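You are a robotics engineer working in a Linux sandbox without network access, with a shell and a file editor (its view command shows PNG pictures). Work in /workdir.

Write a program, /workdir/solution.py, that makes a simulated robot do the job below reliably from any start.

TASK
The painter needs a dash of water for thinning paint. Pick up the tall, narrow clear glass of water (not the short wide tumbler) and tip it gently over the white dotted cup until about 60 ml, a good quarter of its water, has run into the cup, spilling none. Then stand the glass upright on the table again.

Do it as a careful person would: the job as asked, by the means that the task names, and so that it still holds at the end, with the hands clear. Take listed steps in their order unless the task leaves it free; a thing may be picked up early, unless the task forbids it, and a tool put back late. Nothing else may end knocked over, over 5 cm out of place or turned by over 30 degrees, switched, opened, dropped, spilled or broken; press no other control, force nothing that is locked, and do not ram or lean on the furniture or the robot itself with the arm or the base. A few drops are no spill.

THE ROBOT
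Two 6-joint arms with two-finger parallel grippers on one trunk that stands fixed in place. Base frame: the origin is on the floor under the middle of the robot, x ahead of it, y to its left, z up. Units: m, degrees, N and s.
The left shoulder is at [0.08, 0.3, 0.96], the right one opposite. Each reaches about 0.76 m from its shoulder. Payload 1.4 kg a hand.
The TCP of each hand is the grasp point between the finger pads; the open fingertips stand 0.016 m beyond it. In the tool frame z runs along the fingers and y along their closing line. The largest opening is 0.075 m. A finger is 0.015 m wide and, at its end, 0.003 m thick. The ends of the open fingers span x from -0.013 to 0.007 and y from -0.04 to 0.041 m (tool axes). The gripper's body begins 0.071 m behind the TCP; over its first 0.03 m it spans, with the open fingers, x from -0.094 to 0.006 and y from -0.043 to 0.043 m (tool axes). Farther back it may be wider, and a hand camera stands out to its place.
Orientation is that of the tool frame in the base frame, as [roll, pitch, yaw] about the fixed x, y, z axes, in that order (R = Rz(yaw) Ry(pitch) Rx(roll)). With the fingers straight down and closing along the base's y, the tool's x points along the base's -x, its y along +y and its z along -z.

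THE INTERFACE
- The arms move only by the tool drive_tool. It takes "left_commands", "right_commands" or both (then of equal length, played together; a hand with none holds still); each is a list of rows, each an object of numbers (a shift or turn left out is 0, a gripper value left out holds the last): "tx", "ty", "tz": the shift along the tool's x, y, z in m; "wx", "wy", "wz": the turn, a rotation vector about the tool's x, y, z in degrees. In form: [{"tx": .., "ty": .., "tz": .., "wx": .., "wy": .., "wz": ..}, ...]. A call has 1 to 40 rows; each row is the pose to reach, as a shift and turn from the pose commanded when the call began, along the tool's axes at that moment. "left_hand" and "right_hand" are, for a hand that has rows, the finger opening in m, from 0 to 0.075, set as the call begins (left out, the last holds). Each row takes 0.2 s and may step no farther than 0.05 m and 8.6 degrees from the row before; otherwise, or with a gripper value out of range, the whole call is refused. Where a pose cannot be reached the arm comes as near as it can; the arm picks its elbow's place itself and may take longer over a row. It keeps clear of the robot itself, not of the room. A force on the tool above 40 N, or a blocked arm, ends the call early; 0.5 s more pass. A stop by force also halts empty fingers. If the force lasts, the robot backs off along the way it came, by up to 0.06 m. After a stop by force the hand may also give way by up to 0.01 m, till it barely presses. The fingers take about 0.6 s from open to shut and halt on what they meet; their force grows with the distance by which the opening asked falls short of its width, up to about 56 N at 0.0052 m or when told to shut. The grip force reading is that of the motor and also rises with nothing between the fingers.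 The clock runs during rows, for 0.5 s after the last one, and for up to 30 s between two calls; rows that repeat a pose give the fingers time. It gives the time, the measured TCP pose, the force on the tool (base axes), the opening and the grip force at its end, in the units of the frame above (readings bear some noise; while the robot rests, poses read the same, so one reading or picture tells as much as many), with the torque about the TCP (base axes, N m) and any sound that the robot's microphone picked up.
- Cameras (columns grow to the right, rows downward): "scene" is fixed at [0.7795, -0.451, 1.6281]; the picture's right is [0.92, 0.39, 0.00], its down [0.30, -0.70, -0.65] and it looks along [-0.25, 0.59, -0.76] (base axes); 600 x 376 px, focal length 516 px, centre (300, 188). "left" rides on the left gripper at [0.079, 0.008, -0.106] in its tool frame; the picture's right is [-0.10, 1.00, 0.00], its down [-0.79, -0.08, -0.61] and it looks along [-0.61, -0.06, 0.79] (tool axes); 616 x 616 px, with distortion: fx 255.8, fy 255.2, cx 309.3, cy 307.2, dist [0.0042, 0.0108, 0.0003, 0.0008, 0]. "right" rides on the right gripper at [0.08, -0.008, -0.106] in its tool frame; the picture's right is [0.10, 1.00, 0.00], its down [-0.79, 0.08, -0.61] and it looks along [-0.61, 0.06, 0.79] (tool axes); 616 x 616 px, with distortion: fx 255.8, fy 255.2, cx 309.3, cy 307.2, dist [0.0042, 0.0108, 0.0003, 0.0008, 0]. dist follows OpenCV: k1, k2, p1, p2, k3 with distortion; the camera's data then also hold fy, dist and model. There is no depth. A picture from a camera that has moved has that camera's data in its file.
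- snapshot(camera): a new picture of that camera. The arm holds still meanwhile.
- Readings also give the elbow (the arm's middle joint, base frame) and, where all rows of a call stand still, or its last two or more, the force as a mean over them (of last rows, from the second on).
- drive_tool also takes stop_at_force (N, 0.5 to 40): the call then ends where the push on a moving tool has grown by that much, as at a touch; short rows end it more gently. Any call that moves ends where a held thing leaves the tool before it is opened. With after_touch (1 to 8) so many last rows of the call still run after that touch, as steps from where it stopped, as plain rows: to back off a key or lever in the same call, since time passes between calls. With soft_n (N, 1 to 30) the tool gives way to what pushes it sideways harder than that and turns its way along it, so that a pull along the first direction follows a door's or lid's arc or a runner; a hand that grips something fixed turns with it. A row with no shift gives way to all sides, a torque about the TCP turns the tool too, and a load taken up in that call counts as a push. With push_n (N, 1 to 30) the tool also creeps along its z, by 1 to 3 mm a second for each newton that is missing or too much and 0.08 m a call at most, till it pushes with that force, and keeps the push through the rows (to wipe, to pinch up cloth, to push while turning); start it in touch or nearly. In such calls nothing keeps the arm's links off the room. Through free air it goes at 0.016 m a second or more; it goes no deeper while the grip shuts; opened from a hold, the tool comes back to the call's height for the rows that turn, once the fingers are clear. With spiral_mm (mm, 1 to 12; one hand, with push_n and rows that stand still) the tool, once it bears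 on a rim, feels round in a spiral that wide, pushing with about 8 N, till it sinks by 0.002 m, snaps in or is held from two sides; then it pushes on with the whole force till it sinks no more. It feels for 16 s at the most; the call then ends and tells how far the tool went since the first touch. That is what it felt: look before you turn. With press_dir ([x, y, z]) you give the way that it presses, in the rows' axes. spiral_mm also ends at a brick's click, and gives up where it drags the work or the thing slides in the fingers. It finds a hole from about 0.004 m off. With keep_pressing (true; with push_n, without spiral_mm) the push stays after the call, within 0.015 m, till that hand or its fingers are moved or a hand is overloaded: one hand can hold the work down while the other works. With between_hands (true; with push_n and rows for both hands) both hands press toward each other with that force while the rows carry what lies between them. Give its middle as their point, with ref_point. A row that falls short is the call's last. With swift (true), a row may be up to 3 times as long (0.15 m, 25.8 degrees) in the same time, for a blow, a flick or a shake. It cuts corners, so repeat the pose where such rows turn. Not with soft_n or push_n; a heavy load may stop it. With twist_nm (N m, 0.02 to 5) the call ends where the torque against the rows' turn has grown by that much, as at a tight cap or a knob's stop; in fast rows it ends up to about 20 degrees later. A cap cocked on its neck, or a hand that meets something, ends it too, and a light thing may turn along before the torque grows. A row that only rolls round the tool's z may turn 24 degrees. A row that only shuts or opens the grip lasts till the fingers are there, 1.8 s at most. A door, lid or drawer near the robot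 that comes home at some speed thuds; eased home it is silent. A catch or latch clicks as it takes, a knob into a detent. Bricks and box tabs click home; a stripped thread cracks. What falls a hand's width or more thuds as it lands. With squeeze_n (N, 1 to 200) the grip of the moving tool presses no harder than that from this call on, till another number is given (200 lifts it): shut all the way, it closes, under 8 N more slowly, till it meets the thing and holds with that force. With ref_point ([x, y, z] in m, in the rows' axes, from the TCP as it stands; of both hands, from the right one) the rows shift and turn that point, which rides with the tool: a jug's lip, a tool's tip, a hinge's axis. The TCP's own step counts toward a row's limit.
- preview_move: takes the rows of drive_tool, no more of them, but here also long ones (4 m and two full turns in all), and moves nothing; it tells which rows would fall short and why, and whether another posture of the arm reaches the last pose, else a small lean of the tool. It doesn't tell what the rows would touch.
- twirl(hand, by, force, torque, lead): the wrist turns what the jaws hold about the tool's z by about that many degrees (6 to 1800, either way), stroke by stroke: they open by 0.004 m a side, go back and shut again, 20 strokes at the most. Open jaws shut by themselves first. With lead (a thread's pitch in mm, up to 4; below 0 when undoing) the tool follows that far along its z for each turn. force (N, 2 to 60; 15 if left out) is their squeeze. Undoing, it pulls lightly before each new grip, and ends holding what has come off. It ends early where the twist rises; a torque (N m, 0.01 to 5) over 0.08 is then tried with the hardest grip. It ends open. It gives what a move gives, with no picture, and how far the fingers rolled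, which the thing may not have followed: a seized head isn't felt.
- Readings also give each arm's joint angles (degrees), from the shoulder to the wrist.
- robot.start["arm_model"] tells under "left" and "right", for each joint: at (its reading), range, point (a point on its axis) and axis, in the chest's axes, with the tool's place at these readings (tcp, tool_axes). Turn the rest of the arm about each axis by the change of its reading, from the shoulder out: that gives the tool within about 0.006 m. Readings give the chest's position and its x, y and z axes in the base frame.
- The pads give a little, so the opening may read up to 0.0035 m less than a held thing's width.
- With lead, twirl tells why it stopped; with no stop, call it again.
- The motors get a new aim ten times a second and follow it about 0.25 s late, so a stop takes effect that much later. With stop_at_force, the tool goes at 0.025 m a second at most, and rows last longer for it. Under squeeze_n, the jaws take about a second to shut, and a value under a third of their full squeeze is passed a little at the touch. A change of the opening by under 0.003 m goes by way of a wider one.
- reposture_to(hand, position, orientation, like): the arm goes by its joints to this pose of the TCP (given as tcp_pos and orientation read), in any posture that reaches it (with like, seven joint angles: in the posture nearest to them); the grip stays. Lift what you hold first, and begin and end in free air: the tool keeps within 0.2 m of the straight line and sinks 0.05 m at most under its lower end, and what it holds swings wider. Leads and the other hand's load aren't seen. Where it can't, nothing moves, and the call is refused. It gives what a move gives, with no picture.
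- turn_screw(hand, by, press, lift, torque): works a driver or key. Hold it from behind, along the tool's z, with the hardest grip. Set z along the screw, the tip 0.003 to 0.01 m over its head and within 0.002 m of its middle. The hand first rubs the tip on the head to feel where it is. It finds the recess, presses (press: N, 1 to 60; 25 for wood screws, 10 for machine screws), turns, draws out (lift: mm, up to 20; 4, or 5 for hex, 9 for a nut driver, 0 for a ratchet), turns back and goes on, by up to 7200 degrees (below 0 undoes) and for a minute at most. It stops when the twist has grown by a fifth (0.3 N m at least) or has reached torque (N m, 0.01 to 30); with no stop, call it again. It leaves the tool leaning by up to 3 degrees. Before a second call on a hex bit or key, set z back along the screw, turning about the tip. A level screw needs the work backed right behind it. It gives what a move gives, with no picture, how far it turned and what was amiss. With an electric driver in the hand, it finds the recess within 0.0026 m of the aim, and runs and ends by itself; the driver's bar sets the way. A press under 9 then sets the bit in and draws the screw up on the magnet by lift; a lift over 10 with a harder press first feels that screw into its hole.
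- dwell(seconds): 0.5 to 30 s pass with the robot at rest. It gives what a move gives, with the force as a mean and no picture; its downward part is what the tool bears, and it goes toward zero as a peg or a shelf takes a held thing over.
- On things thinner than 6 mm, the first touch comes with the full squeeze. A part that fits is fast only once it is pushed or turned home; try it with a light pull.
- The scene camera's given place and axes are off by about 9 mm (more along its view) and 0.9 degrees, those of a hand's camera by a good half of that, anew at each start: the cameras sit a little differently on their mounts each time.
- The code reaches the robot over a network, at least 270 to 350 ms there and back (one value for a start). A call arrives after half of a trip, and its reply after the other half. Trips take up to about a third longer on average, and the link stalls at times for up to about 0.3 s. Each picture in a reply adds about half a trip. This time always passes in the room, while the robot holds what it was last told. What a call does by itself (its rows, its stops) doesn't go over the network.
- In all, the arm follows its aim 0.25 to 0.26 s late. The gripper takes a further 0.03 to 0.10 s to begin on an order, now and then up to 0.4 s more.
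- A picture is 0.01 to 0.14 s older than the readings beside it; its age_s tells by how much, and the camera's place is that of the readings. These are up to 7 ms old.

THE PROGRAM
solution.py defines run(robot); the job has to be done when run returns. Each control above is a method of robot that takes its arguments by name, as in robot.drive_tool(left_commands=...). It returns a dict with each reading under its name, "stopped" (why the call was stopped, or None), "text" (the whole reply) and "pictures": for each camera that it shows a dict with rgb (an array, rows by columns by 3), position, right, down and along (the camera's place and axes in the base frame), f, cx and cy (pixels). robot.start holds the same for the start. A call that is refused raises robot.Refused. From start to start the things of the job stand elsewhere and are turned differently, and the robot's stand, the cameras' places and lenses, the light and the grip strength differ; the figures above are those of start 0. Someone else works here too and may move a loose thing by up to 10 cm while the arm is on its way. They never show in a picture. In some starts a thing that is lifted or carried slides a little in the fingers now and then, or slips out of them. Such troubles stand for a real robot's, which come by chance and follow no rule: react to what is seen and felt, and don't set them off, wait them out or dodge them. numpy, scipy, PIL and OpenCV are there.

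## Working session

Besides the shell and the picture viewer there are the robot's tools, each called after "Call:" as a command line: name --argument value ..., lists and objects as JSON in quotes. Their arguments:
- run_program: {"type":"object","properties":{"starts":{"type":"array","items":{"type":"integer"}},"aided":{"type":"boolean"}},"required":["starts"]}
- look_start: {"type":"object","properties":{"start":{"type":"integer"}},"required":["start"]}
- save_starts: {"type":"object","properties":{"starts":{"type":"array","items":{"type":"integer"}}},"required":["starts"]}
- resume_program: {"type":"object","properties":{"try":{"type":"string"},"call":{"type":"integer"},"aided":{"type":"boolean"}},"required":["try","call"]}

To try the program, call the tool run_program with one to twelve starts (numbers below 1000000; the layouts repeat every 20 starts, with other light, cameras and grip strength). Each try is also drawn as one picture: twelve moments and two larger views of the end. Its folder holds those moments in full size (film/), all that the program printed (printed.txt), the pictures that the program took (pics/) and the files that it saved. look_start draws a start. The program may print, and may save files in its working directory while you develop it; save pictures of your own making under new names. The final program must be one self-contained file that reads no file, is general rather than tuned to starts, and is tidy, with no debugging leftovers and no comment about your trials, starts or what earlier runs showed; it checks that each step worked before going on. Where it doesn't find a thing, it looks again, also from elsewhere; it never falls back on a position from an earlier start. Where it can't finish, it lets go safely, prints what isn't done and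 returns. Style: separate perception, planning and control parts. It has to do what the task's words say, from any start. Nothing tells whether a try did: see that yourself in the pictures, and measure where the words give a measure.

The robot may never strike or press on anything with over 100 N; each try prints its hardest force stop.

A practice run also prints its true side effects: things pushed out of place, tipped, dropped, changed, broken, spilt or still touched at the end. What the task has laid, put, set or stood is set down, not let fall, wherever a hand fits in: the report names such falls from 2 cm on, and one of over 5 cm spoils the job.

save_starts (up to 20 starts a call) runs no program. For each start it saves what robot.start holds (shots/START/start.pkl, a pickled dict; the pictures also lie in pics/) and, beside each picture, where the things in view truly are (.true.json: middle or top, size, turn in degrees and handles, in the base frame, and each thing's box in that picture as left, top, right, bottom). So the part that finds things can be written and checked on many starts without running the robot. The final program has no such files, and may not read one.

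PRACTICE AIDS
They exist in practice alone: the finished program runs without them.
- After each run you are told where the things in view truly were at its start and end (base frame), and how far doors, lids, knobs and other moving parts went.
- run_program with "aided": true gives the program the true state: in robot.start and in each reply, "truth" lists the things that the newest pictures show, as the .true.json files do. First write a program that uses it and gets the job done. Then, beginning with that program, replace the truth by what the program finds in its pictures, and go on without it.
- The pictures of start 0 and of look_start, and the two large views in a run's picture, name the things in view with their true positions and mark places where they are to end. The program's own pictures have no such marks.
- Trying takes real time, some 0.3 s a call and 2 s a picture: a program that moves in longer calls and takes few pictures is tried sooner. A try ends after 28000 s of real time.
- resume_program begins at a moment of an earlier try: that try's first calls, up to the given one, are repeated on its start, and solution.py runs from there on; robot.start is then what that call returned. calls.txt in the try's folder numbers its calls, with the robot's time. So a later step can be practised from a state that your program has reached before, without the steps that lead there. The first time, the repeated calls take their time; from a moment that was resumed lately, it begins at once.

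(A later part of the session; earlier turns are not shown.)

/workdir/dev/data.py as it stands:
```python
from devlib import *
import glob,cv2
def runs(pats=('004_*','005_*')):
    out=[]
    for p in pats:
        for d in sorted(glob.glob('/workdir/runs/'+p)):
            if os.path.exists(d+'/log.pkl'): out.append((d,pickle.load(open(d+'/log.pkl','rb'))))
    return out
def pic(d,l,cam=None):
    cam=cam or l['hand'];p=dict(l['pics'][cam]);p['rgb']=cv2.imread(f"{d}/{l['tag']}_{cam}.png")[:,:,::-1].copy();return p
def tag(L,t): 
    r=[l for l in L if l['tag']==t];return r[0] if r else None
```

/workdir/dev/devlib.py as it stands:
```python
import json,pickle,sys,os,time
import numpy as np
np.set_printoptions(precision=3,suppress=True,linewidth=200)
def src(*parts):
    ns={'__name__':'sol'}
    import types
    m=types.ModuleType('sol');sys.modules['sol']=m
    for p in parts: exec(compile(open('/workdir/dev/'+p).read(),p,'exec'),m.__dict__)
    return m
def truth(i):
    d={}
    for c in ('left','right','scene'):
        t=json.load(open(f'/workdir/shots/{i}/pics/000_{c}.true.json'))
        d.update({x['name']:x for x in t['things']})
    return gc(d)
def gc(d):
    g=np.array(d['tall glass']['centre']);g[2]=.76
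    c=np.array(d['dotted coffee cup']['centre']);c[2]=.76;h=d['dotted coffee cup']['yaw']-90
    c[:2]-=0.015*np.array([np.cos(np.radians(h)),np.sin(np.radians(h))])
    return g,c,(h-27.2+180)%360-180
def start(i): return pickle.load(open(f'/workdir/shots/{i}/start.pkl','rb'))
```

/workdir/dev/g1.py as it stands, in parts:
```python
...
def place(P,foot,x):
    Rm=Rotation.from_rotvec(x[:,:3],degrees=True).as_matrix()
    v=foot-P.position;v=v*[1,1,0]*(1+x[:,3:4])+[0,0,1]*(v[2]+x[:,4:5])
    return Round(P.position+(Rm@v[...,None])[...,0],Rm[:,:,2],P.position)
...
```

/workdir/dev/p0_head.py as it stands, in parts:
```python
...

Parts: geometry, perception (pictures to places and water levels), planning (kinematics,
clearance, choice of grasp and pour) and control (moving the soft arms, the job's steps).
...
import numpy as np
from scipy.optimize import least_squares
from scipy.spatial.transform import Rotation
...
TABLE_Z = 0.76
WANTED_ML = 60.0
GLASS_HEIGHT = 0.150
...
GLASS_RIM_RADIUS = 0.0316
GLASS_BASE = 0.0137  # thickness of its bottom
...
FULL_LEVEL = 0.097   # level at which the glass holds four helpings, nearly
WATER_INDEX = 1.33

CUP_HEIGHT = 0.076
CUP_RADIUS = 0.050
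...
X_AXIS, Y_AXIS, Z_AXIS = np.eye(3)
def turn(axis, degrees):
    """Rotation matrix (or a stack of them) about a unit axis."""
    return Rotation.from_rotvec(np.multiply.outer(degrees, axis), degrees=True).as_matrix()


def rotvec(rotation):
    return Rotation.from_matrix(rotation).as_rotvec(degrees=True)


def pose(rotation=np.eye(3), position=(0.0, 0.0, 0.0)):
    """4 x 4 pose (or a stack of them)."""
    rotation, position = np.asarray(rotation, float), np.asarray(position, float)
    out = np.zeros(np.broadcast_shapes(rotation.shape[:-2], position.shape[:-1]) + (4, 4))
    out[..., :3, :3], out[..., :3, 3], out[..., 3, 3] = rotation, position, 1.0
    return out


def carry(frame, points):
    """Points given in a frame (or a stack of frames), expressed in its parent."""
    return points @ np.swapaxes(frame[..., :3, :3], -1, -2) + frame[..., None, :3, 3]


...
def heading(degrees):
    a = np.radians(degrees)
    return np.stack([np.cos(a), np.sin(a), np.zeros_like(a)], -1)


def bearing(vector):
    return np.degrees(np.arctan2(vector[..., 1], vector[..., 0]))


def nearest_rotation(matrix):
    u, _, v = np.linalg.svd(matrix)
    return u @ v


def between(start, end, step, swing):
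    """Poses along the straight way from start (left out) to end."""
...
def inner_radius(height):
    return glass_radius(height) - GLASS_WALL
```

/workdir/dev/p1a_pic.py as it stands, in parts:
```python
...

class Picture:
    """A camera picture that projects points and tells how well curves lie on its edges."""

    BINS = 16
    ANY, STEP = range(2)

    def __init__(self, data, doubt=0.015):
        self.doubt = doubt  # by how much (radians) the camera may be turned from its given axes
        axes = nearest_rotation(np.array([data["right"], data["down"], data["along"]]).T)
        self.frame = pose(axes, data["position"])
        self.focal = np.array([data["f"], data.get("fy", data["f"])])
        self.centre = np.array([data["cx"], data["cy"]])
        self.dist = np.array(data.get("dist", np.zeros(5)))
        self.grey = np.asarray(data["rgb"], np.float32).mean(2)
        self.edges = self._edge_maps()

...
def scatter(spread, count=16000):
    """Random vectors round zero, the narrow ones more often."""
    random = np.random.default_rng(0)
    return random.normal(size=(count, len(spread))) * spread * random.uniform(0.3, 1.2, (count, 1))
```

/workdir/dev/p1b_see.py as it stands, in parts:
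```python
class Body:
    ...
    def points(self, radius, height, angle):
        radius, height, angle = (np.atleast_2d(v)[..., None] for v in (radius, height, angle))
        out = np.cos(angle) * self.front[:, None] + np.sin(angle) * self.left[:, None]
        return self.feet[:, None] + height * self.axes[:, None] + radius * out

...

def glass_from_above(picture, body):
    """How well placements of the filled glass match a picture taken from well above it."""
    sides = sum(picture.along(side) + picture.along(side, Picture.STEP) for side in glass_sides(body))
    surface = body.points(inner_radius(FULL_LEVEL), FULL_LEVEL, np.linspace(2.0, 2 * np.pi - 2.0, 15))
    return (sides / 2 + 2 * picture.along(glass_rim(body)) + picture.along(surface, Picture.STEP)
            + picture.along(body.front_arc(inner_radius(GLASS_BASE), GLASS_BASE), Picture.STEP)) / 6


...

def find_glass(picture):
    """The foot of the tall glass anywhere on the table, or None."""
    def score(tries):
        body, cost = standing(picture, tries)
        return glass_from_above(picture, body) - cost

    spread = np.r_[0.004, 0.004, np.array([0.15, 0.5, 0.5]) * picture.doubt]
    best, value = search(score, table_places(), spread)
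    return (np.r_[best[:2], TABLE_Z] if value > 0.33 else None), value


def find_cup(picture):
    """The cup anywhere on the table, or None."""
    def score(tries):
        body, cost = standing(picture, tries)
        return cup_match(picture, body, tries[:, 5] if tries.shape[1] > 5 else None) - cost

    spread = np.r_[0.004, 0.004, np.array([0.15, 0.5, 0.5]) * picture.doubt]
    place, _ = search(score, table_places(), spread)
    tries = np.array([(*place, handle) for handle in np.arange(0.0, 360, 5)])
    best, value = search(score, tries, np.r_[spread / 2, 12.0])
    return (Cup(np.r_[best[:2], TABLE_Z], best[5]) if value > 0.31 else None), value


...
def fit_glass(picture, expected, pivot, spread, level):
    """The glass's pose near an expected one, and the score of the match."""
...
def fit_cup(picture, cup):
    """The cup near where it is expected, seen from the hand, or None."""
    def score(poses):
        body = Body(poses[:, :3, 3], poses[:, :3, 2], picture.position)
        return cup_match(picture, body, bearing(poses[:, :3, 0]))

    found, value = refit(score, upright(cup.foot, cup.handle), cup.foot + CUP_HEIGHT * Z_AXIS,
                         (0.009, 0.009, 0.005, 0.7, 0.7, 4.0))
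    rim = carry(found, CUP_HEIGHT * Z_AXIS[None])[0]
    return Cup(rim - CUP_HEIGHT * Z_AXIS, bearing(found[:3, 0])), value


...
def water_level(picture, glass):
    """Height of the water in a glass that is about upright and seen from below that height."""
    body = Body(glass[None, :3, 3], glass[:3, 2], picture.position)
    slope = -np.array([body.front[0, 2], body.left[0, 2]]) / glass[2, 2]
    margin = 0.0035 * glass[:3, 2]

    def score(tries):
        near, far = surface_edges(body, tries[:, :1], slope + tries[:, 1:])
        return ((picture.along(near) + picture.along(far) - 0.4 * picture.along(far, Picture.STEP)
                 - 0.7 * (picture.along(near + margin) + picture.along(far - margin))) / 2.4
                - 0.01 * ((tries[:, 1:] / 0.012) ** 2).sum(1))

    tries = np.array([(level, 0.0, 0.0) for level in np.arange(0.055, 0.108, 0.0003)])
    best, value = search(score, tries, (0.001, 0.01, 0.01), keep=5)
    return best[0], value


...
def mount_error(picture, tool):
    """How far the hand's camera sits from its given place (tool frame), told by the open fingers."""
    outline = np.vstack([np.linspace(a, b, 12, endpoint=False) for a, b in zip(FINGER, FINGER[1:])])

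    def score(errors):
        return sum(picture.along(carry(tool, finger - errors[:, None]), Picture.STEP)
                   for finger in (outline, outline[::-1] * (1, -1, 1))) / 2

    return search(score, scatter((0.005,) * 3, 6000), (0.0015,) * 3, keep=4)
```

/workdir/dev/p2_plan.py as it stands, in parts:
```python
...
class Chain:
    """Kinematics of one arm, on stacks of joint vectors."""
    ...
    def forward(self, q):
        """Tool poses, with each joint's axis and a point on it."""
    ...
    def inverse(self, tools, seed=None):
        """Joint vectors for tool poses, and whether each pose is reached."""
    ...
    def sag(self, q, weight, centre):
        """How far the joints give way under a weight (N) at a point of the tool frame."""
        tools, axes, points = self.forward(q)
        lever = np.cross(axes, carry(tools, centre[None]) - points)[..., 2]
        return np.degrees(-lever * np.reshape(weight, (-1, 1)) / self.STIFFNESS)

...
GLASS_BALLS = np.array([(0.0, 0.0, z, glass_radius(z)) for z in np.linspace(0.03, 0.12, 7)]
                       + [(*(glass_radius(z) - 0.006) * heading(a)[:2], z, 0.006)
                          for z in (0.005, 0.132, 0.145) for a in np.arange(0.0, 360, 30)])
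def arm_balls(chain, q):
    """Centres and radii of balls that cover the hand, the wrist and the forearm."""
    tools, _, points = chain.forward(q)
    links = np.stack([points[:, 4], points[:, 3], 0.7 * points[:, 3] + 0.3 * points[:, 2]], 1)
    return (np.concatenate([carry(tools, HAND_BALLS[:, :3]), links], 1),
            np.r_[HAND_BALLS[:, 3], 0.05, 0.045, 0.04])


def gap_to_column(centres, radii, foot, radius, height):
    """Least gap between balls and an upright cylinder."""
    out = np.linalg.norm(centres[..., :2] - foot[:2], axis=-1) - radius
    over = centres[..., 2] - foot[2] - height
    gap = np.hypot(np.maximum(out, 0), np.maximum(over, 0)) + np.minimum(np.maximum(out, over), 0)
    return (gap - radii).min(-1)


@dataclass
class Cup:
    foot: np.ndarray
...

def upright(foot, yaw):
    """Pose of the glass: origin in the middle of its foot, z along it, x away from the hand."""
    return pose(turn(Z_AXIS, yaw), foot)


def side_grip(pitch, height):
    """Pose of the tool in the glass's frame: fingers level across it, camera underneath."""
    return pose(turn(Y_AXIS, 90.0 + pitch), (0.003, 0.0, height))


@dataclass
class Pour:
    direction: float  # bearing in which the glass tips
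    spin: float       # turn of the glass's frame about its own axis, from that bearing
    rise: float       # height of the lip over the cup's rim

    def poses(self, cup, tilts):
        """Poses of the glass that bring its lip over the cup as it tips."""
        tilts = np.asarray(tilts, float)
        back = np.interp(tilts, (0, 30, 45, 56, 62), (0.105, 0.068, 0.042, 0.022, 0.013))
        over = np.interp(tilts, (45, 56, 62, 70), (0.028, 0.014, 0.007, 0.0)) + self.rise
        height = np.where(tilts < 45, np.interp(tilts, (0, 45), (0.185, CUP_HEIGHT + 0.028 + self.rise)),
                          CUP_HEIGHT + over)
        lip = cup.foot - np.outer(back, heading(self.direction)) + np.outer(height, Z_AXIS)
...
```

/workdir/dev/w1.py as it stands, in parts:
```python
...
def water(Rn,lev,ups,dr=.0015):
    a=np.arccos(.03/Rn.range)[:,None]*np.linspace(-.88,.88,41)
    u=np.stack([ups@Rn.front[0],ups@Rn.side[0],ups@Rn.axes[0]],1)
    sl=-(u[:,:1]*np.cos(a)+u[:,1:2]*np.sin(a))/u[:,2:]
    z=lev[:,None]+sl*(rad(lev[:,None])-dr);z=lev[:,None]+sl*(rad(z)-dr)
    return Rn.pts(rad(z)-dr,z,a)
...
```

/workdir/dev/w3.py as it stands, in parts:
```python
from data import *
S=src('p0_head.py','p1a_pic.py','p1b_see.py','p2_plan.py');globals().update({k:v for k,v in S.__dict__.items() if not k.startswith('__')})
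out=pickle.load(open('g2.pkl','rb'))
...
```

```bash
cd /workdir/dev; cp p2_plan.py p2_old.py; python - <<'E'
s=open('p2_plan.py').read()
a=s.index('@dataclass\nclass Cup');
s=s[:a]+'''def gap_to_cup(cup, centres, radii):
    handle = cup.foot + 0.064 * heading(cup.handle)
    return np.minimum(gap_to_column(centres, radii, cup.foot, CUP_RADIUS + 0.002, CUP_HEIGHT),
                      gap_to_column(centres, radii, handle, 0.02, 0.072))


def side_grip(pitch, height):
    """Pose of the tool in the glass's frame: fingers level across it, camera underneath."""
    return pose(turn(Y_AXIS, 90.0 + pitch), (0.003, 0.0, height))


GRIPS = [side_grip(*grip) for grip in ((20, 0.082), (15, 0.089), (10, 0.096), (5, 0.103))]
FIRST_LOOK = pose(turn(Y_AXIS, 122.0), (-0.145, 0.0, 0.160))  # in the glass's frame
STAND_OFFS = (0.10, 0.055, 0.0)
CARRY_HEIGHT = 0.03


def backed_off(grip, distance):
    return pose(position=(-distance, 0.0, distance / 20)) @ grip


def raised(frame, height):
    return pose(position=height * Z_AXIS) @ frame


@dataclass
class Pour:
    direction: float  # bearing in which the glass tips
    spin: float       # turn of the glass's frame about its own axis, from that bearing
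    rise: float       # height of the lip over the cup's rim

    def poses(self, cup, tilts):
        """Poses of the glass that bring its lip over the cup as it tips."""
        tilts = np.asarray(tilts, float)
        back = np.interp(tilts, (0, 30, 45, 56, 62), (0.105, 0.068, 0.042, 0.022, 0.013))
        low = CUP_HEIGHT + self.rise
        height = np.interp(tilts, (0, 45, 56, 62, 70),
                           (GLASS_HEIGHT + CARRY_HEIGHT, low + 0.028, low + 0.014, low + 0.007, low))
        lip = cup.foot - np.outer(back, heading(self.direction)) + np.outer(height, Z_AXIS)
        lean = turn(Z_AXIS, self.direction) @ turn(Y_AXIS, tilts)
        return pose(lean @ turn(Z_AXIS, self.spin),
                    lip - lean @ (GLASS_RIM_RADIUS, 0.0, GLASS_HEIGHT))


@dataclass
class Plan:
    hand: str
    grip: np.ndarray
    yaw: float
    cost: float


def shortfall(value, wanted):
    return np.maximum(1 - value / wanted, 0)


def room(chain, grip, glasses, cup):
    """For poses of the held glass: the arm's joints, its freedom and the gaps to cup and table."""
    q, reached = chain.inverse(glasses @ grip)
    centres, radii = arm_balls(chain, q)
    cup_gap = np.minimum(gap_to_cup(cup, centres, radii),
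                         gap_to_cup(cup, carry(glasses, GLASS_BALLS[:, :3]), GLASS_BALLS[:, 3]))
    table_gap = (centres[..., 2] - radii).min(1) - cup.foot[2]
    return q, np.where(reached, chain.freedom(q), -1.0), cup_gap, table_gap


def plan_pour(chain, grip, cup, glass_foot):
    """The best way to tip the glass over the cup with this grip, and its cost."""
    tilts = (0, 20, 40, 56, 62, 68, 76)
    outward = bearing(cup.foot - chain.points[0])
    pours = [Pour(outward + side * (spin + swing), -side * spin, rise)
             for side in (-1, 1) for swing in range(-45, 46, 15) for spin in (65, 75, 90)
             for rise in (0.035, 0.045, 0.056)]
    glasses = np.concatenate([pour.poses(cup, tilts) for pour in pours])
    q, freedom, cup_gap, table_gap = room(chain, grip, glasses, cup)
    risk = (6 * shortfall(cup_gap, 0.02) + 4 * shortfall(table_gap, 0.02)
            + 3 * shortfall(freedom, 35.0) + np.abs(q[:, 4] - 90) / 100)
    risk[(freedom < 6) | (cup_gap < 0.006) | (table_gap < 0.008)] = np.inf
    way = np.linalg.norm(glasses[::len(tilts), :2, 3] - glass_foot[:2], axis=1)
    cost = risk.reshape(len(pours), -1).max(1) + 5 * way + [
        30 * pour.rise + abs(abs(pour.spin) - 70) / 40 for pour in pours]
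    best = int(np.argmin(cost))
    return pours[best], cost[best]


def plan_approach(chain, grip, glass_foot, cup):
    """The best bearing on which to come at the glass (or leave it) with this grip, and its cost."""
    swings = np.arange(-50.0, 51, 10)
    yaws = bearing(glass_foot - chain.points[0]) + swings
    ways = np.array([FIRST_LOOK, raised(grip, CARRY_HEIGHT)]
                    + [backed_off(grip, distance) for distance in STAND_OFFS])
    q, reached = chain.inverse((upright(glass_foot, yaws)[:, None] @ ways).reshape(-1, 4, 4))
    cup_gap, freedom = gap_to_cup(cup, *arm_balls(chain, q)), chain.freedom(q)
    risk = 5 * shortfall(cup_gap, 0.04) + 3 * shortfall(freedom, 35.0)
    risk[~reached | (freedom < 4) | (cup_gap < 0.008)] = np.inf
    cost = risk.reshape(len(yaws), -1).max(1) + np.abs(swings) / 50
    best = int(np.argmin(cost))
    return yaws[best], cost[best]


def plan_carry(chain, grip, start, end, cup):
    """Poses of the upright glass from start to end: straight, or over the cup if that is in the way."""
    straight = between(start, end, 0.015, 4.0)
    gaps = room(chain, grip, straight, cup)[2]
    if gaps.min() >= min(0.015, gaps[0], gaps[-1]) - 0.002:
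        return straight
    corners = [start, raised(start, CUP_HEIGHT), raised(end, CUP_HEIGHT), end]
    return np.concatenate([between(a, b, 0.02, 5.0) for a, b in zip(corners, corners[1:])])


def plan_job(chains, glass_foot, cup):
    """The arm, grip and approach that leave the most room for the whole job, or None."""
    plans = []
    for hand, chain in chains.items():
        for rank, grip in enumerate(GRIPS):
            yaw, cost = plan_approach(chain, grip, glass_foot, cup)
            if np.isfinite(cost):
                cost += plan_pour(chain, grip, cup, glass_foot)[1] + 0.4 * rank
                plans.append(Plan(hand, grip, yaw, cost))
    return min((p for p in plans if np.isfinite(p.cost)), key=lambda p: p.cost, default=None)


'''
b=s.index('def gap_to_cup')
open('p2_plan.py','w').write(s)
s=open('p0_head.py').read()
s=s.rstrip('\n')+'''


def upright(foot, yaw):
    """Pose of a standing thing: origin in the middle of its foot, z up, x on this bearing."""
    return pose(turn(Z_AXIS, yaw), foot)


def water_ml(level, tilt=0.0):
    """Water in the glass when it stands at this level on the side toward which the glass tips."""
    radius = inner_radius((level + GLASS_BASE) / 2)
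    across = np.linspace(-radius, radius, 401)
    depth = np.maximum(level - GLASS_BASE - (radius - across) * np.tan(np.radians(tilt)), 0)
    return 1e6 * (depth * 2 * np.sqrt(np.abs(radius ** 2 - across ** 2))).sum() * radius / 200


@dataclass
class Cup:
    foot: np.ndarray
    handle: float  # bearing


'''
open('p0_head.py','w').write(s)
E
cat > t5.py <<'E'
from data import *
S=src('p0_head.py','p1a_pic.py','p1b_see.py','p2_plan.py');globals().update({k:v for k,v in S.__dict__.items() if not k.startswith('__')})
print(water_ml(.0966),[round(water_ml(.0966)-water_ml(.15,t)) for t in(60,62,64,66,68,69,70,71,72)])
for i in range(20):
    t0=time.time();g,c,h=truth(i);cup=Cup(c,h);st=start(i);chs={k:Chain(st,k) for k in('left','right')}
    P=plan_job(chs,g,cup);ch=chs[P.hand];po,cost=plan_pour(ch,P.grip,cup,g)
    G=np.concatenate([upright(g,P.yaw)[None],po.poses(cup,[0,35,52,62,71])]);q,fr,cg,tg=room(ch,P.grip,G,cup)
    cen=np.linalg.inv(P.grip)[:3]@(0,0,.058,1);sg=np.linalg.norm(ch.forward(q-ch.sag(q,5.0,cen))[0][:,:3,3]-(G@P.grip)[:,:3,3],axis=1)
    r=lambda v:' '.join(map(str,np.round(v).astype(int)))
    print(i,P.hand[0],round(np.degrees(np.arcsin(-P.grip[2,2]))),'sw',round(P.yaw-bearing(g-ch.points[0])),'spin',po.spin,'rise',po.rise,'yawchg',round(bearing(G[1,:3,0])-P.yaw),'free',r(fr),'cup',r(cg*1000),'tab',r(tg[:2]*1000),'sag',r(sg*1000),'n',len(plan_carry(ch,P.grip,raised(G[0],.03),G[1],cup)),f'{P.cost:.1f} {time.time()-t0:.0f}s')
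E
python t5.py
```

```text
222.00870185981552 [-11, 1, 14, 30, 49, 58, 68, 78, 88]
0 r 10 sw 0 spin -75 rise 0.056 yawchg 15 free 38 52 48 43 39 37 cup 76 54 43 31 23 24 tab 14 44 sag 73 69 68 66 63 62 n 4 3.1 2s
1 r 20 sw 40 spin -75 rise 0.056 yawchg -31 free 42 50 45 40 36 35 cup 40 33 31 26 21 24 tab 22 52 sag 49 65 63 59 57 55 n 8 3.4 2s
2 l 20 sw 0 spin -75 rise 0.056 yawchg 47 free 46 51 52 49 46 42 cup 175 50 41 29 21 26 tab 22 52 sag 56 43 52 52 50 49 n 12 3.2 1s
3 l 20 sw 0 spin -75 rise 0.056 yawchg 42 free 59 52 57 53 48 44 cup 166 50 41 29 21 26 tab 22 52 sag 63 45 54 54 52 50 n 12 3.0 2s
4 l 20 sw 0 spin -75 rise 0.056 yawchg 41 free 48 53 60 56 52 47 cup 103 22 25 23 20 22 tab 22 52 sag 57 48 56 56 54 53 n 11 2.8 2s
5 l 20 sw 0 spin -75 rise 0.056 yawchg 14 free 43 50 58 59 57 55 cup 38 50 41 29 21 26 tab 22 52 sag 54 52 52 48 45 43 n 4 2.6 2s
6 l 10 sw 40 spin -75 rise 0.056 yawchg 0 free 38 35 51 54 47 40 cup 34 54 43 31 23 24 tab 14 44 sag 48 46 58 62 63 64 n 2 4.8 1s
7 l 20 sw 0 spin -75 rise 0.056 yawchg 38 free 49 52 57 53 48 45 cup 101 50 41 29 21 26 tab 22 52 sag 58 45 54 54 52 50 n 10 2.6 2s
8 l 20 sw 10 spin -75 rise 0.056 yawchg 32 free 39 39 60 54 47 40 cup 72 50 41 29 21 26 tab 22 52 sag 67 43 56 59 60 60 n 9 3.1 2s
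9 l 20 sw 0 spin -75 rise 0.056 yawchg 35 free 55 51 52 49 46 42 cup 101 50 41 29 21 26 tab 22 52 sag 61 43 53 52 50 49 n 9 2.8 1s
10 l 20 sw 0 spin -75 rise 0.056 yawchg 30 free 33 55 67 62 55 47 cup 77 50 41 29 21 26 tab 22 52 sag 69 53 60 60 58 57 n 8 2.9 2s
11 r 20 sw 20 spin -65 rise 0.056 yawchg -24 free 43 46 62 50 44 38 cup 46 50 41 30 22 27 tab 22 52 sag 48 53 42 36 34 33 n 7 2.9 2s
12 l 20 sw 10 spin -75 rise 0.056 yawchg 19 free 53 53 61 57 53 47 cup 43 50 41 29 21 26 tab 22 52 sag 58 49 57 56 54 53 n 5 2.6 2s
13 l 20 sw 0 spin -75 rise 0.056 yawchg 31 free 61 55 67 62 55 47 cup 58 50 41 29 21 26 tab 22 52 sag 64 53 60 60 58 57 n 8 2.4 2s
14 r 20 sw 0 spin -75 rise 0.056 yawchg 29 free 55 56 66 63 55 47 cup 41 50 41 29 21 26 tab 22 52 sag 65 56 62 62 60 59 n 8 2.3 1s
15 r 20 sw 0 spin -65 rise 0.056 yawchg 18 free 46 58 65 56 49 46 cup 113 50 41 30 22 27 tab 22 52 sag 56 58 54 49 47 44 n 6 2.8 2s
16 r 20 sw 0 spin -65 rise 0.056 yawchg 30 free 60 56 58 56 55 51 cup 61 50 41 30 22 27 tab 22 52 sag 63 56 60 58 56 54 n 8 2.3 2s
17 r 20 sw -20 spin -65 rise 0.056 yawchg 34 free 46 56 72 63 58 52 cup 69 50 41 30 22 27 tab 22 52 sag 50 56 53 48 45 43 n 9 2.8 1s
18 l 10 sw 0 spin -75 rise 0.056 yawchg 32 free 29 40 48 47 44 42 cup 108 54 43 31 23 24 tab 14 44 sag 75 48 58 59 58 57 n 12 4.4 1s
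19 l 20 sw 0 spin -75 rise 0.056 yawchg 38 free 61 52 57 53 48 45 cup 135 50 41 29 21 26 tab 22 52 sag 64 45 54 54 52 50 n 10 2.9 1s
```

```bash
cd /workdir/dev; cp p3_arm.py p3_old.py; cat > p3_arm.py <<'E'
# ------------------------------------------------------------------- control

class Halt(Exception):
    """A step did not work."""


class Arm:
    """One soft arm. Its poses are the readings, set right by what its camera has seen."""

    FRICTION = np.array([0.22, 0.75, 0.5, 0.8, 0.4, 0.25])    # degrees by which a joint trails
    OFFSET_SPREAD = np.array([0.5, 0.5, 0.7, 2.5, 2.0, 2.5])  # degrees by which it may be misread

    def __init__(self, robot, hand):
        self.robot, self.hand = robot, hand
        self.side = 1 if hand == "left" else -1
        self.chain = Chain(robot.start, hand)
        self.weight, self.centre = 0.0, np.zeros(3)
        self.lead, self.bias, self.offset = np.zeros((3, 6))
        self.verticals = []
        self._note(robot.start)
        self.command = self.reading
        self.given_mount = np.linalg.inv(self.reading) @ camera_frame(robot.start["pictures"][hand])
        self.mount = self.given_mount

    @property
    def q(self):
        return self.angles + self.offset

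    @property
    def tool(self):
        return self.chain.forward(self.q[None])[0][0]

    @property
    def width(self):
        return self.reply[f"{self.hand}_width"]

    def _read(self, reading, seed):
        self.reading = reading
        self.angles = self.chain.inverse(reading[None], seed)[0][0]

    def _note(self, reply):
        self.reply = reply
        spin = Rotation.from_euler("xyz", reply[f"{self.hand}_orientation"], degrees=True)
        self._read(pose(spin.as_matrix(), reply[f"{self.hand}_tcp_pos"]),
                   np.array(reply[f"{self.hand}_joint angles"])[self.chain.joints])

    def _call(self, control, command, **arguments):
        try:
            self._note(control(**arguments))
        except self.robot.Refused as refusal:
            raise Halt(f"a move of the {self.hand} arm was refused: {refusal}") from None
        self.command = command
        if self.reply["stopped"]:
            self.command, self.lead, self.bias = self.reading, np.zeros(6), np.zeros(6)
            raise Halt(f"the {self.hand} arm was stopped: {self.reply['stopped']}")

    def _send(self, commands, **options):
        commands = np.concatenate([between(a, b, 0.048, 8.2)
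                                   for a, b in zip([self.command, *commands], commands)])
        for part in np.array_split(commands, (len(commands) + 39) // 40):
            steps = np.linalg.inv(self.command) @ part
            rows = [dict(zip(("tx", "ty", "tz", "wx", "wy", "wz"), row))
                    for row in np.hstack([steps[:, :3, 3], rotvec(steps[:, :3, :3])]).tolist()]
            self._call(self.robot.drive_tool, part[-1], **{f"{self.hand}_commands": rows}, **options)

    def _follow(self, path, weights):
        """Follow joint vectors, leading each joint by its friction and its sag under the weights."""
        leads = []
        for move in np.diff(np.vstack([self.q, path]), axis=0):
            self.lead = np.clip(self.lead + 3 * move, -self.FRICTION, self.FRICTION)
            leads.append(self.lead)
        sag = self.chain.sag(path, weights, self.centre)
        aims = path - self.offset + self.bias - sag + leads
        self.weight = weights[-1]
        if self.weight:
            # A loaded arm that rests far below its aim counts as blocked: let friction carry a share.
            eased = np.clip(sag[-1], -0.7 * self.FRICTION, 0.7 * self.FRICTION)
            aims = np.vstack([aims, aims[-1], aims[-1], aims[-1] - self.lead + eased])
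            self.lead = eased
        self._send(self.chain.forward(aims)[0])
        self.bias = np.clip(self.bias + 0.6 * (path[-1] - self.q), -1.5, 1.5)

    def run(self, tools, weights=None):
        """Go to the first of the poses and through the others, one a row, bearing these weights."""
        way_in = between(self.tool, tools[0], 0.016, 5.0)[:-1]
        path, reached = self.chain.inverse(np.concatenate([way_in, tools]), self.q)
        if not reached.all():
            raise Halt(f"the {self.hand} arm cannot reach where it has to go")
        weights = np.full(len(tools), self.weight) if weights is None else weights
        self._follow(path, np.r_[np.full(len(way_in), self.weight), weights])

    def line(self, tool, step=0.012):
        self.run(between(self.tool, tool, step, 4.0))

    def swing_to(self, tool):
        """Go by the joints, empty and in free air."""
        goal = self.chain.inverse(tool[None])[0][0]
        count = int(np.abs(goal - self.q).max() / 5) + 2
        self._follow(np.linspace(self.q, goal, count + 1)[1:], np.zeros(count))

    def park(self):
        """Go up and aside, out of the way of the other arm and of the scene camera."""
        tool = pose(turn(Z_AXIS, 25 * self.side) @ turn(Y_AXIS, 170), (0.30, 0.42 * self.side, 0.98))
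        self.lead, self.bias = np.zeros((2, 6))
        self._call(self.robot.reposture_to, tool, hand=self.hand, position=tool[:3, 3].tolist(),
                   orientation=Rotation.from_matrix(tool[:3, :3]).as_euler("xyz", True).tolist())

    def fingers(self, width):
        self._send(np.repeat(self.command[None], 4, 0), **{f"{self.hand}_hand": width})

    def look(self):
        picture = Picture(self.robot.snapshot(camera=self.hand)["pictures"][self.hand], doubt=0.06)
        self._read(picture.frame @ np.linalg.inv(self.given_mount), self.angles)
        picture.frame = self.tool @ self.mount
        return picture

    def calibrate(self, picture):
        """Set the camera's place right by a picture of the open fingers."""
        error = mount_error(picture, self.tool)
        if error is not None:
            self.mount = pose(position=error) @ self.mount
            picture.frame = self.tool @ self.mount

    def straighten(self, glass):
        """Set the readings right by the standing glass, and give its pose anew."""
        seen = np.linalg.inv(self.tool) @ glass
        self.verticals = self.verticals[-2:] + [(self.angles, seen[:3, 2])]
        angles, axes = (np.array(column) for column in zip(*self.verticals))

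        def misfit(offset):
            ups = self.chain.forward(angles + offset)[0][:, :3, :3] @ axes[..., None]
            return np.r_[offset / self.OFFSET_SPREAD, np.degrees(ups[:, :2]).ravel() / 0.5]

        self.offset = least_squares(misfit, self.offset).x
        middle = carry(self.tool @ seen, GLASS_HEIGHT / 2 * Z_AXIS[None])[0]
        return upright(middle - GLASS_HEIGHT / 2 * Z_AXIS, bearing(glass[:3, 0]))


E
cat > p4_job.py <<'E'
class Job:
    """The steps of the job, with what is known of the glass, its water and the cup."""

    # Spreads of a fit: shifts along and turns about the glass's axes (x away from the hand, z up).
    FIRST_SIGHT = (0.018, 0.0, 0.012, 3.0, 3.0, 4.5)
    NEXT_SIGHT = (0.007, 0.0, 0.005, 1.2, 1.2, 2.0)
    IN_HAND = (0.004, 0.002, 0.005, 1.2, 2.0, 0.0)
    SLID = (0.006, 0.002, 0.025, 1.2, 6.0, 0.0)

    AIMING_TILTS = (35.0, 52.0)
    SHORT_ML = 9.0  # a helping that is short by more than this is topped up

    def __init__(self, robot):
        self.robot = robot
        self.arms = {hand: Arm(robot, hand) for hand in ("left", "right")}
        self.arm = None        # the arm that is out at the glass
        self.place = None      # pose of the glass on the table
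        self.grip = None       # pose of the tool in the glass's frame, while the glass is held
        self.pour, self.tilt = None, 0.0
        self.cup = None
        self.shift = np.zeros(3)  # from places in the scene picture to places for the arm
        self.level, self.first_level = FULL_LEVEL, None
        self.hold_back = 1.8   # degrees by which running water lags behind the tilt
        self.stands = True

    @property
    def poured(self):
        return 0.0 if self.first_level is None else water_ml(self.first_level) - water_ml(self.level)

    @property
    def weight(self):
        return GLASS_WEIGHT + 0.0098 * water_ml(self.level)

    # Looking

    def scene(self):
        return Picture(self.robot.snapshot(camera="scene")["pictures"]["scene"])

    def views(self):
        """Pictures of the table: from the scene camera, then from each hand."""
        yield self.scene()
        for arm in self.arms.values():
            arm.swing_to(pose(turn(Z_AXIS, -10 * arm.side) @ turn(Y_AXIS, 150),
                              (0.44, 0.12 * arm.side, 1.0)))
            pictures = [self.scene(), arm.look()]
            arm.park()
            yield from pictures

    def survey(self):
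        """Find the glass and the cup; gives the glass's foot."""
        for arm in self.arms.values():
            arm.park()
        foot = self.cup = None
        for picture in self.views():
            foot = find_glass(picture, self.level) if foot is None else foot
            self.cup = self.cup or find_cup(picture)
            if foot is not None and self.cup:
                return foot
        raise Halt(f"the {'tall glass' if foot is None else 'dotted cup'} was not found")

    def sight_glass(self, picture, spread):
        """Update the place of the standing glass from the hand's picture."""
        glass, score = fit_glass(picture, self.place, picture.position, spread, self.level)
        if score < 0.38:
            raise Halt("the glass does not stand where it was expected")
        self.place = self.arm.straighten(glass)
        picture.frame = self.arm.tool @ self.arm.mount

    def sight_grip(self, level):
        """Update how the glass sits in the fingers; gives the picture and how far it has slid."""
        picture, tool = self.arm.look(), self.arm.tool
        expected = tool @ np.linalg.inv(self.grip)
        glass, score = fit_glass(picture, expected, tool[:3, 3], self.IN_HAND, level)
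        if score < 0.45:
            lower = expected @ pose(position=-0.025 * Z_AXIS)
            other, more = fit_glass(picture, lower, tool[:3, 3], self.SLID, level)
            if more > score + 0.02:
                glass, score = other, more
        if score < 0.28:
            raise Halt("the glass is not seen in the hand")
        self.grip = np.linalg.inv(glass) @ tool
        self.arm.centre = carry(np.linalg.inv(self.grip), GLASS_BALANCE * Z_AXIS[None])[0]
        return picture, np.linalg.norm(glass[:3, 3] - expected[:3, 3])

    def held_glass(self):
        return self.arm.tool @ np.linalg.inv(self.grip)

    # Taking the glass

    def approach(self, foot):
        """Bring the open fingers round the glass, looking at it on the way."""
        plan = plan_job({hand: arm.chain for hand, arm in self.arms.items()}, foot, self.cup)
        if plan is None:
            raise Halt("no arm can take the glass and tip it over the cup")
        arm, self.place = self.arms[plan.hand], upright(foot, plan.yaw)
        arm.swing_to(self.place @ FIRST_LOOK)
        scene = self.scene()
        now, cup = find_glass(scene, self.level), find_cup(scene) or self.cup
        if (np.linalg.norm(cup.foot - self.cup.foot) > 0.015
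                or now is not None and np.linalg.norm(now - foot) > 0.015):
            raise Halt("the glass or the cup has been moved")
        picture = arm.look()
        arm.calibrate(picture)
        self.arm = arm
        self.sight_glass(picture, self.FIRST_SIGHT)
        levels = []
        for distance in STAND_OFFS:
            for _ in range(4):
                arm.line(self.place @ backed_off(plan.grip, distance))
                picture = arm.look()
                self.sight_glass(picture, self.NEXT_SIGHT)
                levels.append(water_level(picture, self.place))
                miss = (np.linalg.inv(self.place) @ arm.tool - backed_off(plan.grip, distance))[:3, 3]
                if np.all(np.abs(miss) < (0.005, 0.003 + distance ** 2 / 2, 0.005 + distance / 20)):
                    break
        if np.abs(miss).max() > 0.008:
            raise Halt("the fingers did not come round the glass")
        levels = [level for level in levels if level is not None]
        self.level = np.median(levels) if levels else self.level
        self.first_level = self.first_level or self.level
        self.shift = self.place[:3, 3] - foot
        self.cup = Cup(cup.foot + self.shift, cup.handle)

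    def over(self, place):
        """Poses of the glass from a place on the table up and, if that is far out, toward the arm."""
        reach = np.linalg.norm((place[:3, 3] - self.arm.chain.points[0])[:2])
        up = raised(place, CARRY_HEIGHT)
        near = up @ pose(position=-np.clip(reach - 0.62, 0, STAND_OFFS[0]) * X_AXIS)
        return np.concatenate([between(place, up, 0.008, 4.0), between(up, near, 0.015, 4.0)])

    def pick_up(self):
        self.arm.fingers(0.0)
        if not 0.055 < self.arm.width < 0.067:
            raise Halt("the fingers did not close on the glass")
        self.grip = np.linalg.inv(self.place) @ self.arm.tool
        self.grip[1, 3] = 0.0
        self.sight_grip(self.level)
        self.place[:2, 3] = self.held_glass()[:2, 3]
        way = np.concatenate([[self.place] * 3, self.over(self.place)])
        self.stands = False
        self.arm.run(way @ self.grip, self.weight * np.minimum(np.arange(1, len(way) + 1) / 4, 1))
        self.check_hold(self.level)

    def check_hold(self, level):
        """Make sure that the glass still sits well enough for pouring; gives what sight_grip gives."""
        seen = self.sight_grip(level)
        if self.grip[2, 3] > 0.113 or abs(self.grip[0, 3]) > 0.016 or not -0.6 < self.grip[2, 2] < 0.1:
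            raise Halt("the glass has slid in the fingers")
        return seen

    # Pouring

    def carry_to(self, glass):
        way = plan_carry(self.arm.chain, self.grip, self.held_glass(), glass, self.cup)
        self.arm.run(way @ self.grip)

    def tilt_through(self, tilts, weights=None):
        self.tilt = max(self.tilt, tilts[-1])
        self.arm.run(self.pour.poses(self.cup, tilts) @ self.grip, weights)
        self.tilt = tilts[-1]

    def tilt_to(self, tilt):
        count = int(np.ceil(abs(tilt - self.tilt) / 3))
        if count:
            self.tilt_through(np.linspace(self.tilt, tilt, count + 1)[1:])

    def follow_cup(self):
        """Look for the cup in the scene picture; tells whether it has been moved."""
        cup = find_cup(self.scene())
        moved = cup is not None and np.linalg.norm(cup.foot + self.shift - self.cup.foot) > 0.02
        if moved:
            self.cup = Cup(cup.foot + self.shift, cup.handle)
        return moved

    def take_aim(self):
        """Bring the lip over the cup, just short of pouring; False if that has to be planned anew."""
        self.follow_cup()
        self.pour, cost = plan_pour(self.arm.chain, self.grip, self.cup, self.held_glass()[:3, 3])
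        if not np.isfinite(cost):
            raise Halt("the cup cannot be reached with this grip")
        self.carry_to(self.pour.poses(self.cup, [0.0])[0])
        if self.check_hold(self.level)[1] > 0.008 or self.follow_cup():
            return False
        for tilt in self.AIMING_TILTS:
            self.tilt_to(tilt)
            picture, slid = self.check_hold(None)
            cup = fit_cup(picture, self.cup)
            if cup is None or slid > 0.008:
                self.tilt_to(0.0)
                self.carry_to(self.over(self.place)[-1])
                return False
            self.cup = cup
        return True

    def tip(self):
        """Tip the glass in one even movement till it can hold no more than is to stay in it."""
        left = water_ml(self.first_level) - WANTED_ML
        peak = brim_tilt(left) + self.hold_back
        rising = np.arange(peak, self.tilt + 0.5, -1.9)[::-1]
        tilts = np.r_[rising, [peak] * 5, np.arange(peak - 3, 40, -3.0)]
        lost = 0.0098 * (water_ml(self.level) - left)
        weights = self.weight - lost * np.clip((np.arange(len(tilts)) - len(rising) + 5) / 8, 0, 1)
        self.level = level_of(left)
        self.tilt_through(tilts, weights)
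        self.tilt_to(0.0)
        picture, _ = self.sight_grip(None)
        level = water_level(picture, self.held_glass())
        if level is not None:
            self.level = level
            self.hold_back = min(peak - brim_tilt(water_ml(level)), self.hold_back + 3)

    def fill_cup(self):
        for _ in range(5):
            if self.take_aim():
                self.tip()
            if self.poured > WANTED_ML - self.SHORT_ML:
                return
        raise Halt("the cup did not get its water")

    # Standing the glass back

    def free_place(self):
        """Where the glass was taken or, if the cup is in the way there now, beside the cup."""
        for foot in (self.place[:3, 3], np.r_[self.held_glass()[:2, 3], self.place[2, 3]]):
            yaw, cost = plan_approach(self.arm.chain, self.grip, foot, self.cup)
            if np.isfinite(cost) and np.linalg.norm(foot - self.cup.foot) > 0.1:
                return upright(foot, yaw)
        return upright(foot, bearing(self.held_glass()[:3, 0]))

    def put_down(self):
        """Stand the glass on the table and let the table take its weight."""
        self.tilt_to(0.0)
        self.place = self.free_place()
        self.carry_to(self.over(self.place)[-1])
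        self.sight_grip(self.level)
        way = self.over(self.place)[-2::-1]
        way = np.concatenate([way, between(way[-1], raised(self.place, -0.001), 0.003, 4.0)])
        way = np.concatenate([way, [way[-1]] * 4])
        self.arm.run(way @ self.grip, self.arm.weight * np.minimum(np.arange(len(way))[::-1] / 4, 1))
        self.check_standing()

    def check_standing(self):
        for _ in range(3):
            self.sight_grip(self.level)
            glass = self.held_glass()
            if glass[2, 2] > np.cos(np.radians(2.5)) and glass[2, 3] < self.place[2, 3] + 0.008:
                break
            self.arm.line(upright(np.r_[glass[:2, 3], self.place[2, 3] - 0.002],
                                  bearing(glass[:3, 0])) @ self.grip, step=0.004)

    def let_go(self):
        """Open the fingers, draw straight back and see that the glass stands."""
        arm, was_held = self.arm, self.grip is not None
        if was_held:
            self.place = upright(self.held_glass()[:3, 3], bearing(self.place[:3, 0]))
        arm.fingers(0.075)
        self.grip, arm.weight, arm.bias = None, 0.0, np.zeros(6)
        hand = np.linalg.inv(self.place) @ arm.tool
        arm.line(self.place @ backed_off(hand, max(hand[0, 3] + STAND_OFFS[0], 0.0)))
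        if was_held:
            picture = arm.look()
            self.sight_glass(picture, self.FIRST_SIGHT)
            self.level = water_level(picture, self.place) or self.level
            self.stands = True

    def withdraw(self):
        """Leave the glass on the table and the hand clear of it, whatever state the job is in."""
        if self.arm is None:
            return
        for step in ([self.put_down] if self.grip is not None else []) + [self.let_go]:
            try:
                step()
            except Halt as trouble:
                print(trouble)
        arm, self.arm = self.arm, None
        arm.line(self.place @ FIRST_LOOK, step=0.02)

    def attempt(self):
        try:
            self.approach(self.survey())
            self.stands = True
            self.pick_up()
            self.fill_cup()
        finally:
            self.withdraw()


def run(robot):
    job = Job(robot)
    for _ in range(5):
        try:
            job.attempt()
        except Halt as trouble:
            print(f"Trouble: {trouble}.")
        if job.poured > WANTED_ML - 1.5 * job.SHORT_ML:
            break
    else:
        print("Not done: the cup has not got its water.")
    if not job.stands:
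        print("Not done: the glass was not seen standing on the table again.")
    print(f"About {job.poured:.0f} ml have left the glass.")
E
python - <<'E'
import re
s=open('p0_head.py').read()
s=s.replace("WATER_INDEX = 1.33","GLASS_WEIGHT = 2.85   # N, empty\nGLASS_BALANCE = 0.058  # height of its centre of mass\nWATER_INDEX = 1.33")
s=s.replace('''@dataclass
class Cup:''','''def level_of(millilitres):
    return brentq(lambda level: water_ml(level) - millilitres, GLASS_BASE, GLASS_HEIGHT)


def brim_tilt(millilitres):
    """Tilt at which this much water reaches the lip."""
    return brentq(lambda tilt: water_ml(GLASS_HEIGHT, tilt) - millilitres, 0.0, 89.0)


@dataclass
class Cup:''').replace("import least_squares","import brentq, least_squares")
open('p0_head.py','w').write(s)
s=open('p1a_pic.py').read()
s=s.replace('''class Picture:''','''def camera_frame(data):
    return pose(nearest_rotation(np.array([data["right"], data["down"], data["along"]]).T),
                data["position"])


class Picture:''').replace('''        axes = nearest_rotation(np.array([data["right"], data["down"], data["along"]]).T)
        self.frame = pose(axes, data["position"])
''','''        self.frame = camera_frame(data)
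''')
open('p1a_pic.py','w').write(s)
s=open('p1b_see.py').read()
s=s.replace("def glass_from_above(picture, body):","def glass_from_above(picture, body, level):").replace("body.points(inner_radius(FULL_LEVEL), FULL_LEVEL,","body.points(inner_radius(level), level,")
s=s.replace("def find_glass(picture):","def find_glass(picture, level):").replace("glass_from_above(picture, body) - cost","glass_from_above(picture, body, level) - cost")
s=s.replace("return (np.r_[best[:2], TABLE_Z] if value > 0.33 else None), value","return np.r_[best[:2], TABLE_Z] if value > 0.33 else None")
s=s.replace("return (Cup(np.r_[best[:2], TABLE_Z], best[5]) if value > 0.31 else None), value","return Cup(np.r_[best[:2], TABLE_Z], best[5]) if value > 0.31 else None")
s=s.replace("return Cup(rim - CUP_HEIGHT * Z_AXIS, bearing(found[:3, 0])), value","return Cup(rim - CUP_HEIGHT * Z_AXIS, bearing(found[:3, 0])) if value > 0.33 else None")
s=s.replace("(0.009, 0.009, 0.005, 0.7, 0.7, 4.0)","(0.011, 0.011, 0.005, 0.7, 0.7, 4.0)")
s=s.replace("    return best[0], value\n","    return best[0] if value > 0.25 else None\n")
s=s.replace("    return search(score, scatter((0.005,) * 3, 6000), (0.0015,) * 3, keep=4)","    error, value = search(score, scatter((0.005,) * 3, 6000), (0.0015,) * 3, keep=4)\n    return error if value > 0.4 else None")
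open('p1b_see.py','w').write(s)
s=open('p2_plan.py').read()
s=s.replace('''    risk = (6 * shortfall(cup_gap, 0.02) + 4 * shortfall(table_gap, 0.02)
            + 3 * shortfall(freedom, 35.0) + np.abs(q[:, 4] - 90) / 100)''','''    sagged = chain.forward(q + chain.sag(q, 5.0, np.zeros(3)))[0]
    sag = np.linalg.norm((sagged - glasses @ grip)[:, :3, 3], axis=1)
    risk = (6 * shortfall(cup_gap, 0.02) + 4 * shortfall(table_gap, 0.02)
            + 3 * shortfall(freedom, 35.0) + np.abs(q[:, 4] - 90) / 100
            + 120 * np.maximum(sag - 0.06, 0))''')
open('p2_plan.py','w').write(s)
E
cat > dev_trace.py <<'E'


# ---- development tracing
import pickle,time
_LOG=[];_F=open('trace.txt','w');_LAST={};_JOB=[]
def _p(*a): print(*a,file=_F,flush=True)
def _r(v,k=1000): return ','.join(map(str,np.round(np.asarray(v)*k).astype(int)))
_search=search
def search(*a,**k):
    r=_search(*a,**k);_LAST['v']=float(r[1]);return r
def _wrapf(name,fmt):
    f=globals()[name]
    def g(*a,**k):
        r=f(*a,**k);_p('   ',name,f"{_LAST.get('v',0):.2f}",fmt(r,a) if r is not None else None);return r
    globals()[name]=g
_wrapf('find_glass',lambda r,a:_r(r));_wrapf('find_cup',lambda r,a:_r(r.foot)+f' h{r.handle:.0f}')
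_wrapf('fit_cup',lambda r,a:'d '+_r(r.foot-a[1].foot));_wrapf('water_level',lambda r,a:f'{r*1000:.1f}');_wrapf('mount_error',lambda r,a:_r(r))
_wrapf('fit_glass',lambda r,a:f"s{r[1]:.2f} d {_r((np.linalg.inv(a[1])@r[0])[:3]@(0,0,.08,1)-(0,0,.08))} lean {np.degrees((np.linalg.inv(a[1])@r[0])[:2,2]).round(1)} tilt {np.degrees(np.arccos(min(1,r[0][2,2]))):.1f} foot {_r(r[0][:3,3])}")
_wrapf('plan_job',lambda r,a:f'{r.hand} h{r.grip[2,3]} yaw {r.yaw:.0f} cost {r.cost:.1f}')
def _wrapm(cls,name):
    f=getattr(cls,name)
    def g(self,*a,**k):
        if cls is Job: _JOB[:]=[self]
        _p(name,*[round(x,1) for x in a if isinstance(x,float)]);return f(self,*a,**k)
    setattr(cls,name,g)
for n in 'survey approach pick_up take_aim tilt_to tip put_down check_standing let_go carry_to'.split(): _wrapm(Job,n)
_fol=Arm._follow
def _follow(self,path,weights):
    try: _fol(self,path,weights)
    finally:
        T=self.chain.forward(path[-1:])[0][0]
        _p('  move',len(path),'t',self.reply['clock'],'W',round(self.weight,1),'gap',_r([np.linalg.norm(self.command[:3,3]-self.reading[:3,3])]),'err',_r(self.tool[:3,3]-T[:3,3]),'dq',_r(self.q-path[-1],10),'w',self.width,self.reply['stopped'] or '')
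Arm._follow=_follow
def _save(cam,P,rgb,arm=None):
    n=len(_LOG);J=_JOB[0]
    _LOG.append(dict(n=n,cam=cam,data={k:v for k,v in rgb.items() if k!='rgb'},frame=P.frame,tool=arm and arm.tool,q=arm and arm.q,grip=J.grip,place=J.place,level=J.level,tilt=J.tilt,cup=J.cup and (J.cup.foot,J.cup.handle),truth=_LAST.get('truth')))
    cv2.imwrite(f'v{n:02d}_{cam}.png',rgb['rgb'][:,:,::-1]);pickle.dump(_LOG,open('log.pkl','wb'))
    t=_LAST.get('truth') or {}
    _p('  pic',n,cam,'off '+_r(arm.offset,10) if arm else '',*[f"{k[:4]} {_r(v['centre'])} {v['tilt']}" for k,v in t.items()])
class _Robot:
    def __init__(s,r): s.r=r
    def __getattr__(s,n): return getattr(s.r,n)
    def snapshot(s,camera):
        r=s.r.snapshot(camera=camera);_LAST['pic']=r['pictures'][camera]
        _LAST['truth']={x['name']:x for x in r.get('truth') or [] if x['name'] in('tall glass','dotted coffee cup')};return r
_look=Arm.look;_scene=Job.scene
def _l(self): P=_look(self);_save(self.hand,P,_LAST['pic'],self);return P
def _s(self): P=_scene(self);_save('scene',P,_LAST['pic']);return P
Arm.look=_l;Job.scene=_s
_run=run
def run(robot): _run(_Robot(robot))
E
cat > mk.sh <<'E'
#!/bin/sh
cd /workdir/dev; cat p0_head.py p1a_pic.py p1b_see.py p2_plan.py p3_arm.py p4_job.py "$@" > ../solution.py; python -m py_compile ../solution.py && wc -l ../solution.py
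E
chmod +x mk.sh; ./mk.sh dev_trace.py; python t5.py | cut -c1-170 | sed -n '2,3p;8p;12p;20p'
```

```text
1152 ../solution.py
0 r 15 sw 0 spin -75 rise 0.056 yawchg 15 free 33 48 42 37 33 31 cup 75 54 41 29 21 25 tab 18 48 sag 72 68 67 63 61 59 n 4 3.7 2s
1 r 20 sw 40 spin -75 rise 0.056 yawchg -31 free 42 50 45 40 36 35 cup 40 33 31 26 21 24 tab 22 52 sag 49 65 63 59 57 55 n 8 3.5 1s
6 l 10 sw 40 spin -75 rise 0.056 yawchg 0 free 38 35 51 54 47 40 cup 34 54 43 31 23 24 tab 14 44 sag 48 46 58 62 63 64 n 2 4.8 2s
10 l 20 sw 0 spin -75 rise 0.056 yawchg 30 free 33 55 67 62 55 47 cup 77 50 41 29 21 26 tab 22 52 sag 69 53 60 60 58 57 n 8 2.9 2s
18 l 10 sw 0 spin -75 rise 0.056 yawchg 32 free 29 40 48 47 44 42 cup 108 54 43 31 23 24 tab 14 44 sag 75 48 58 59 58 57 n 12 4.4 1s
```

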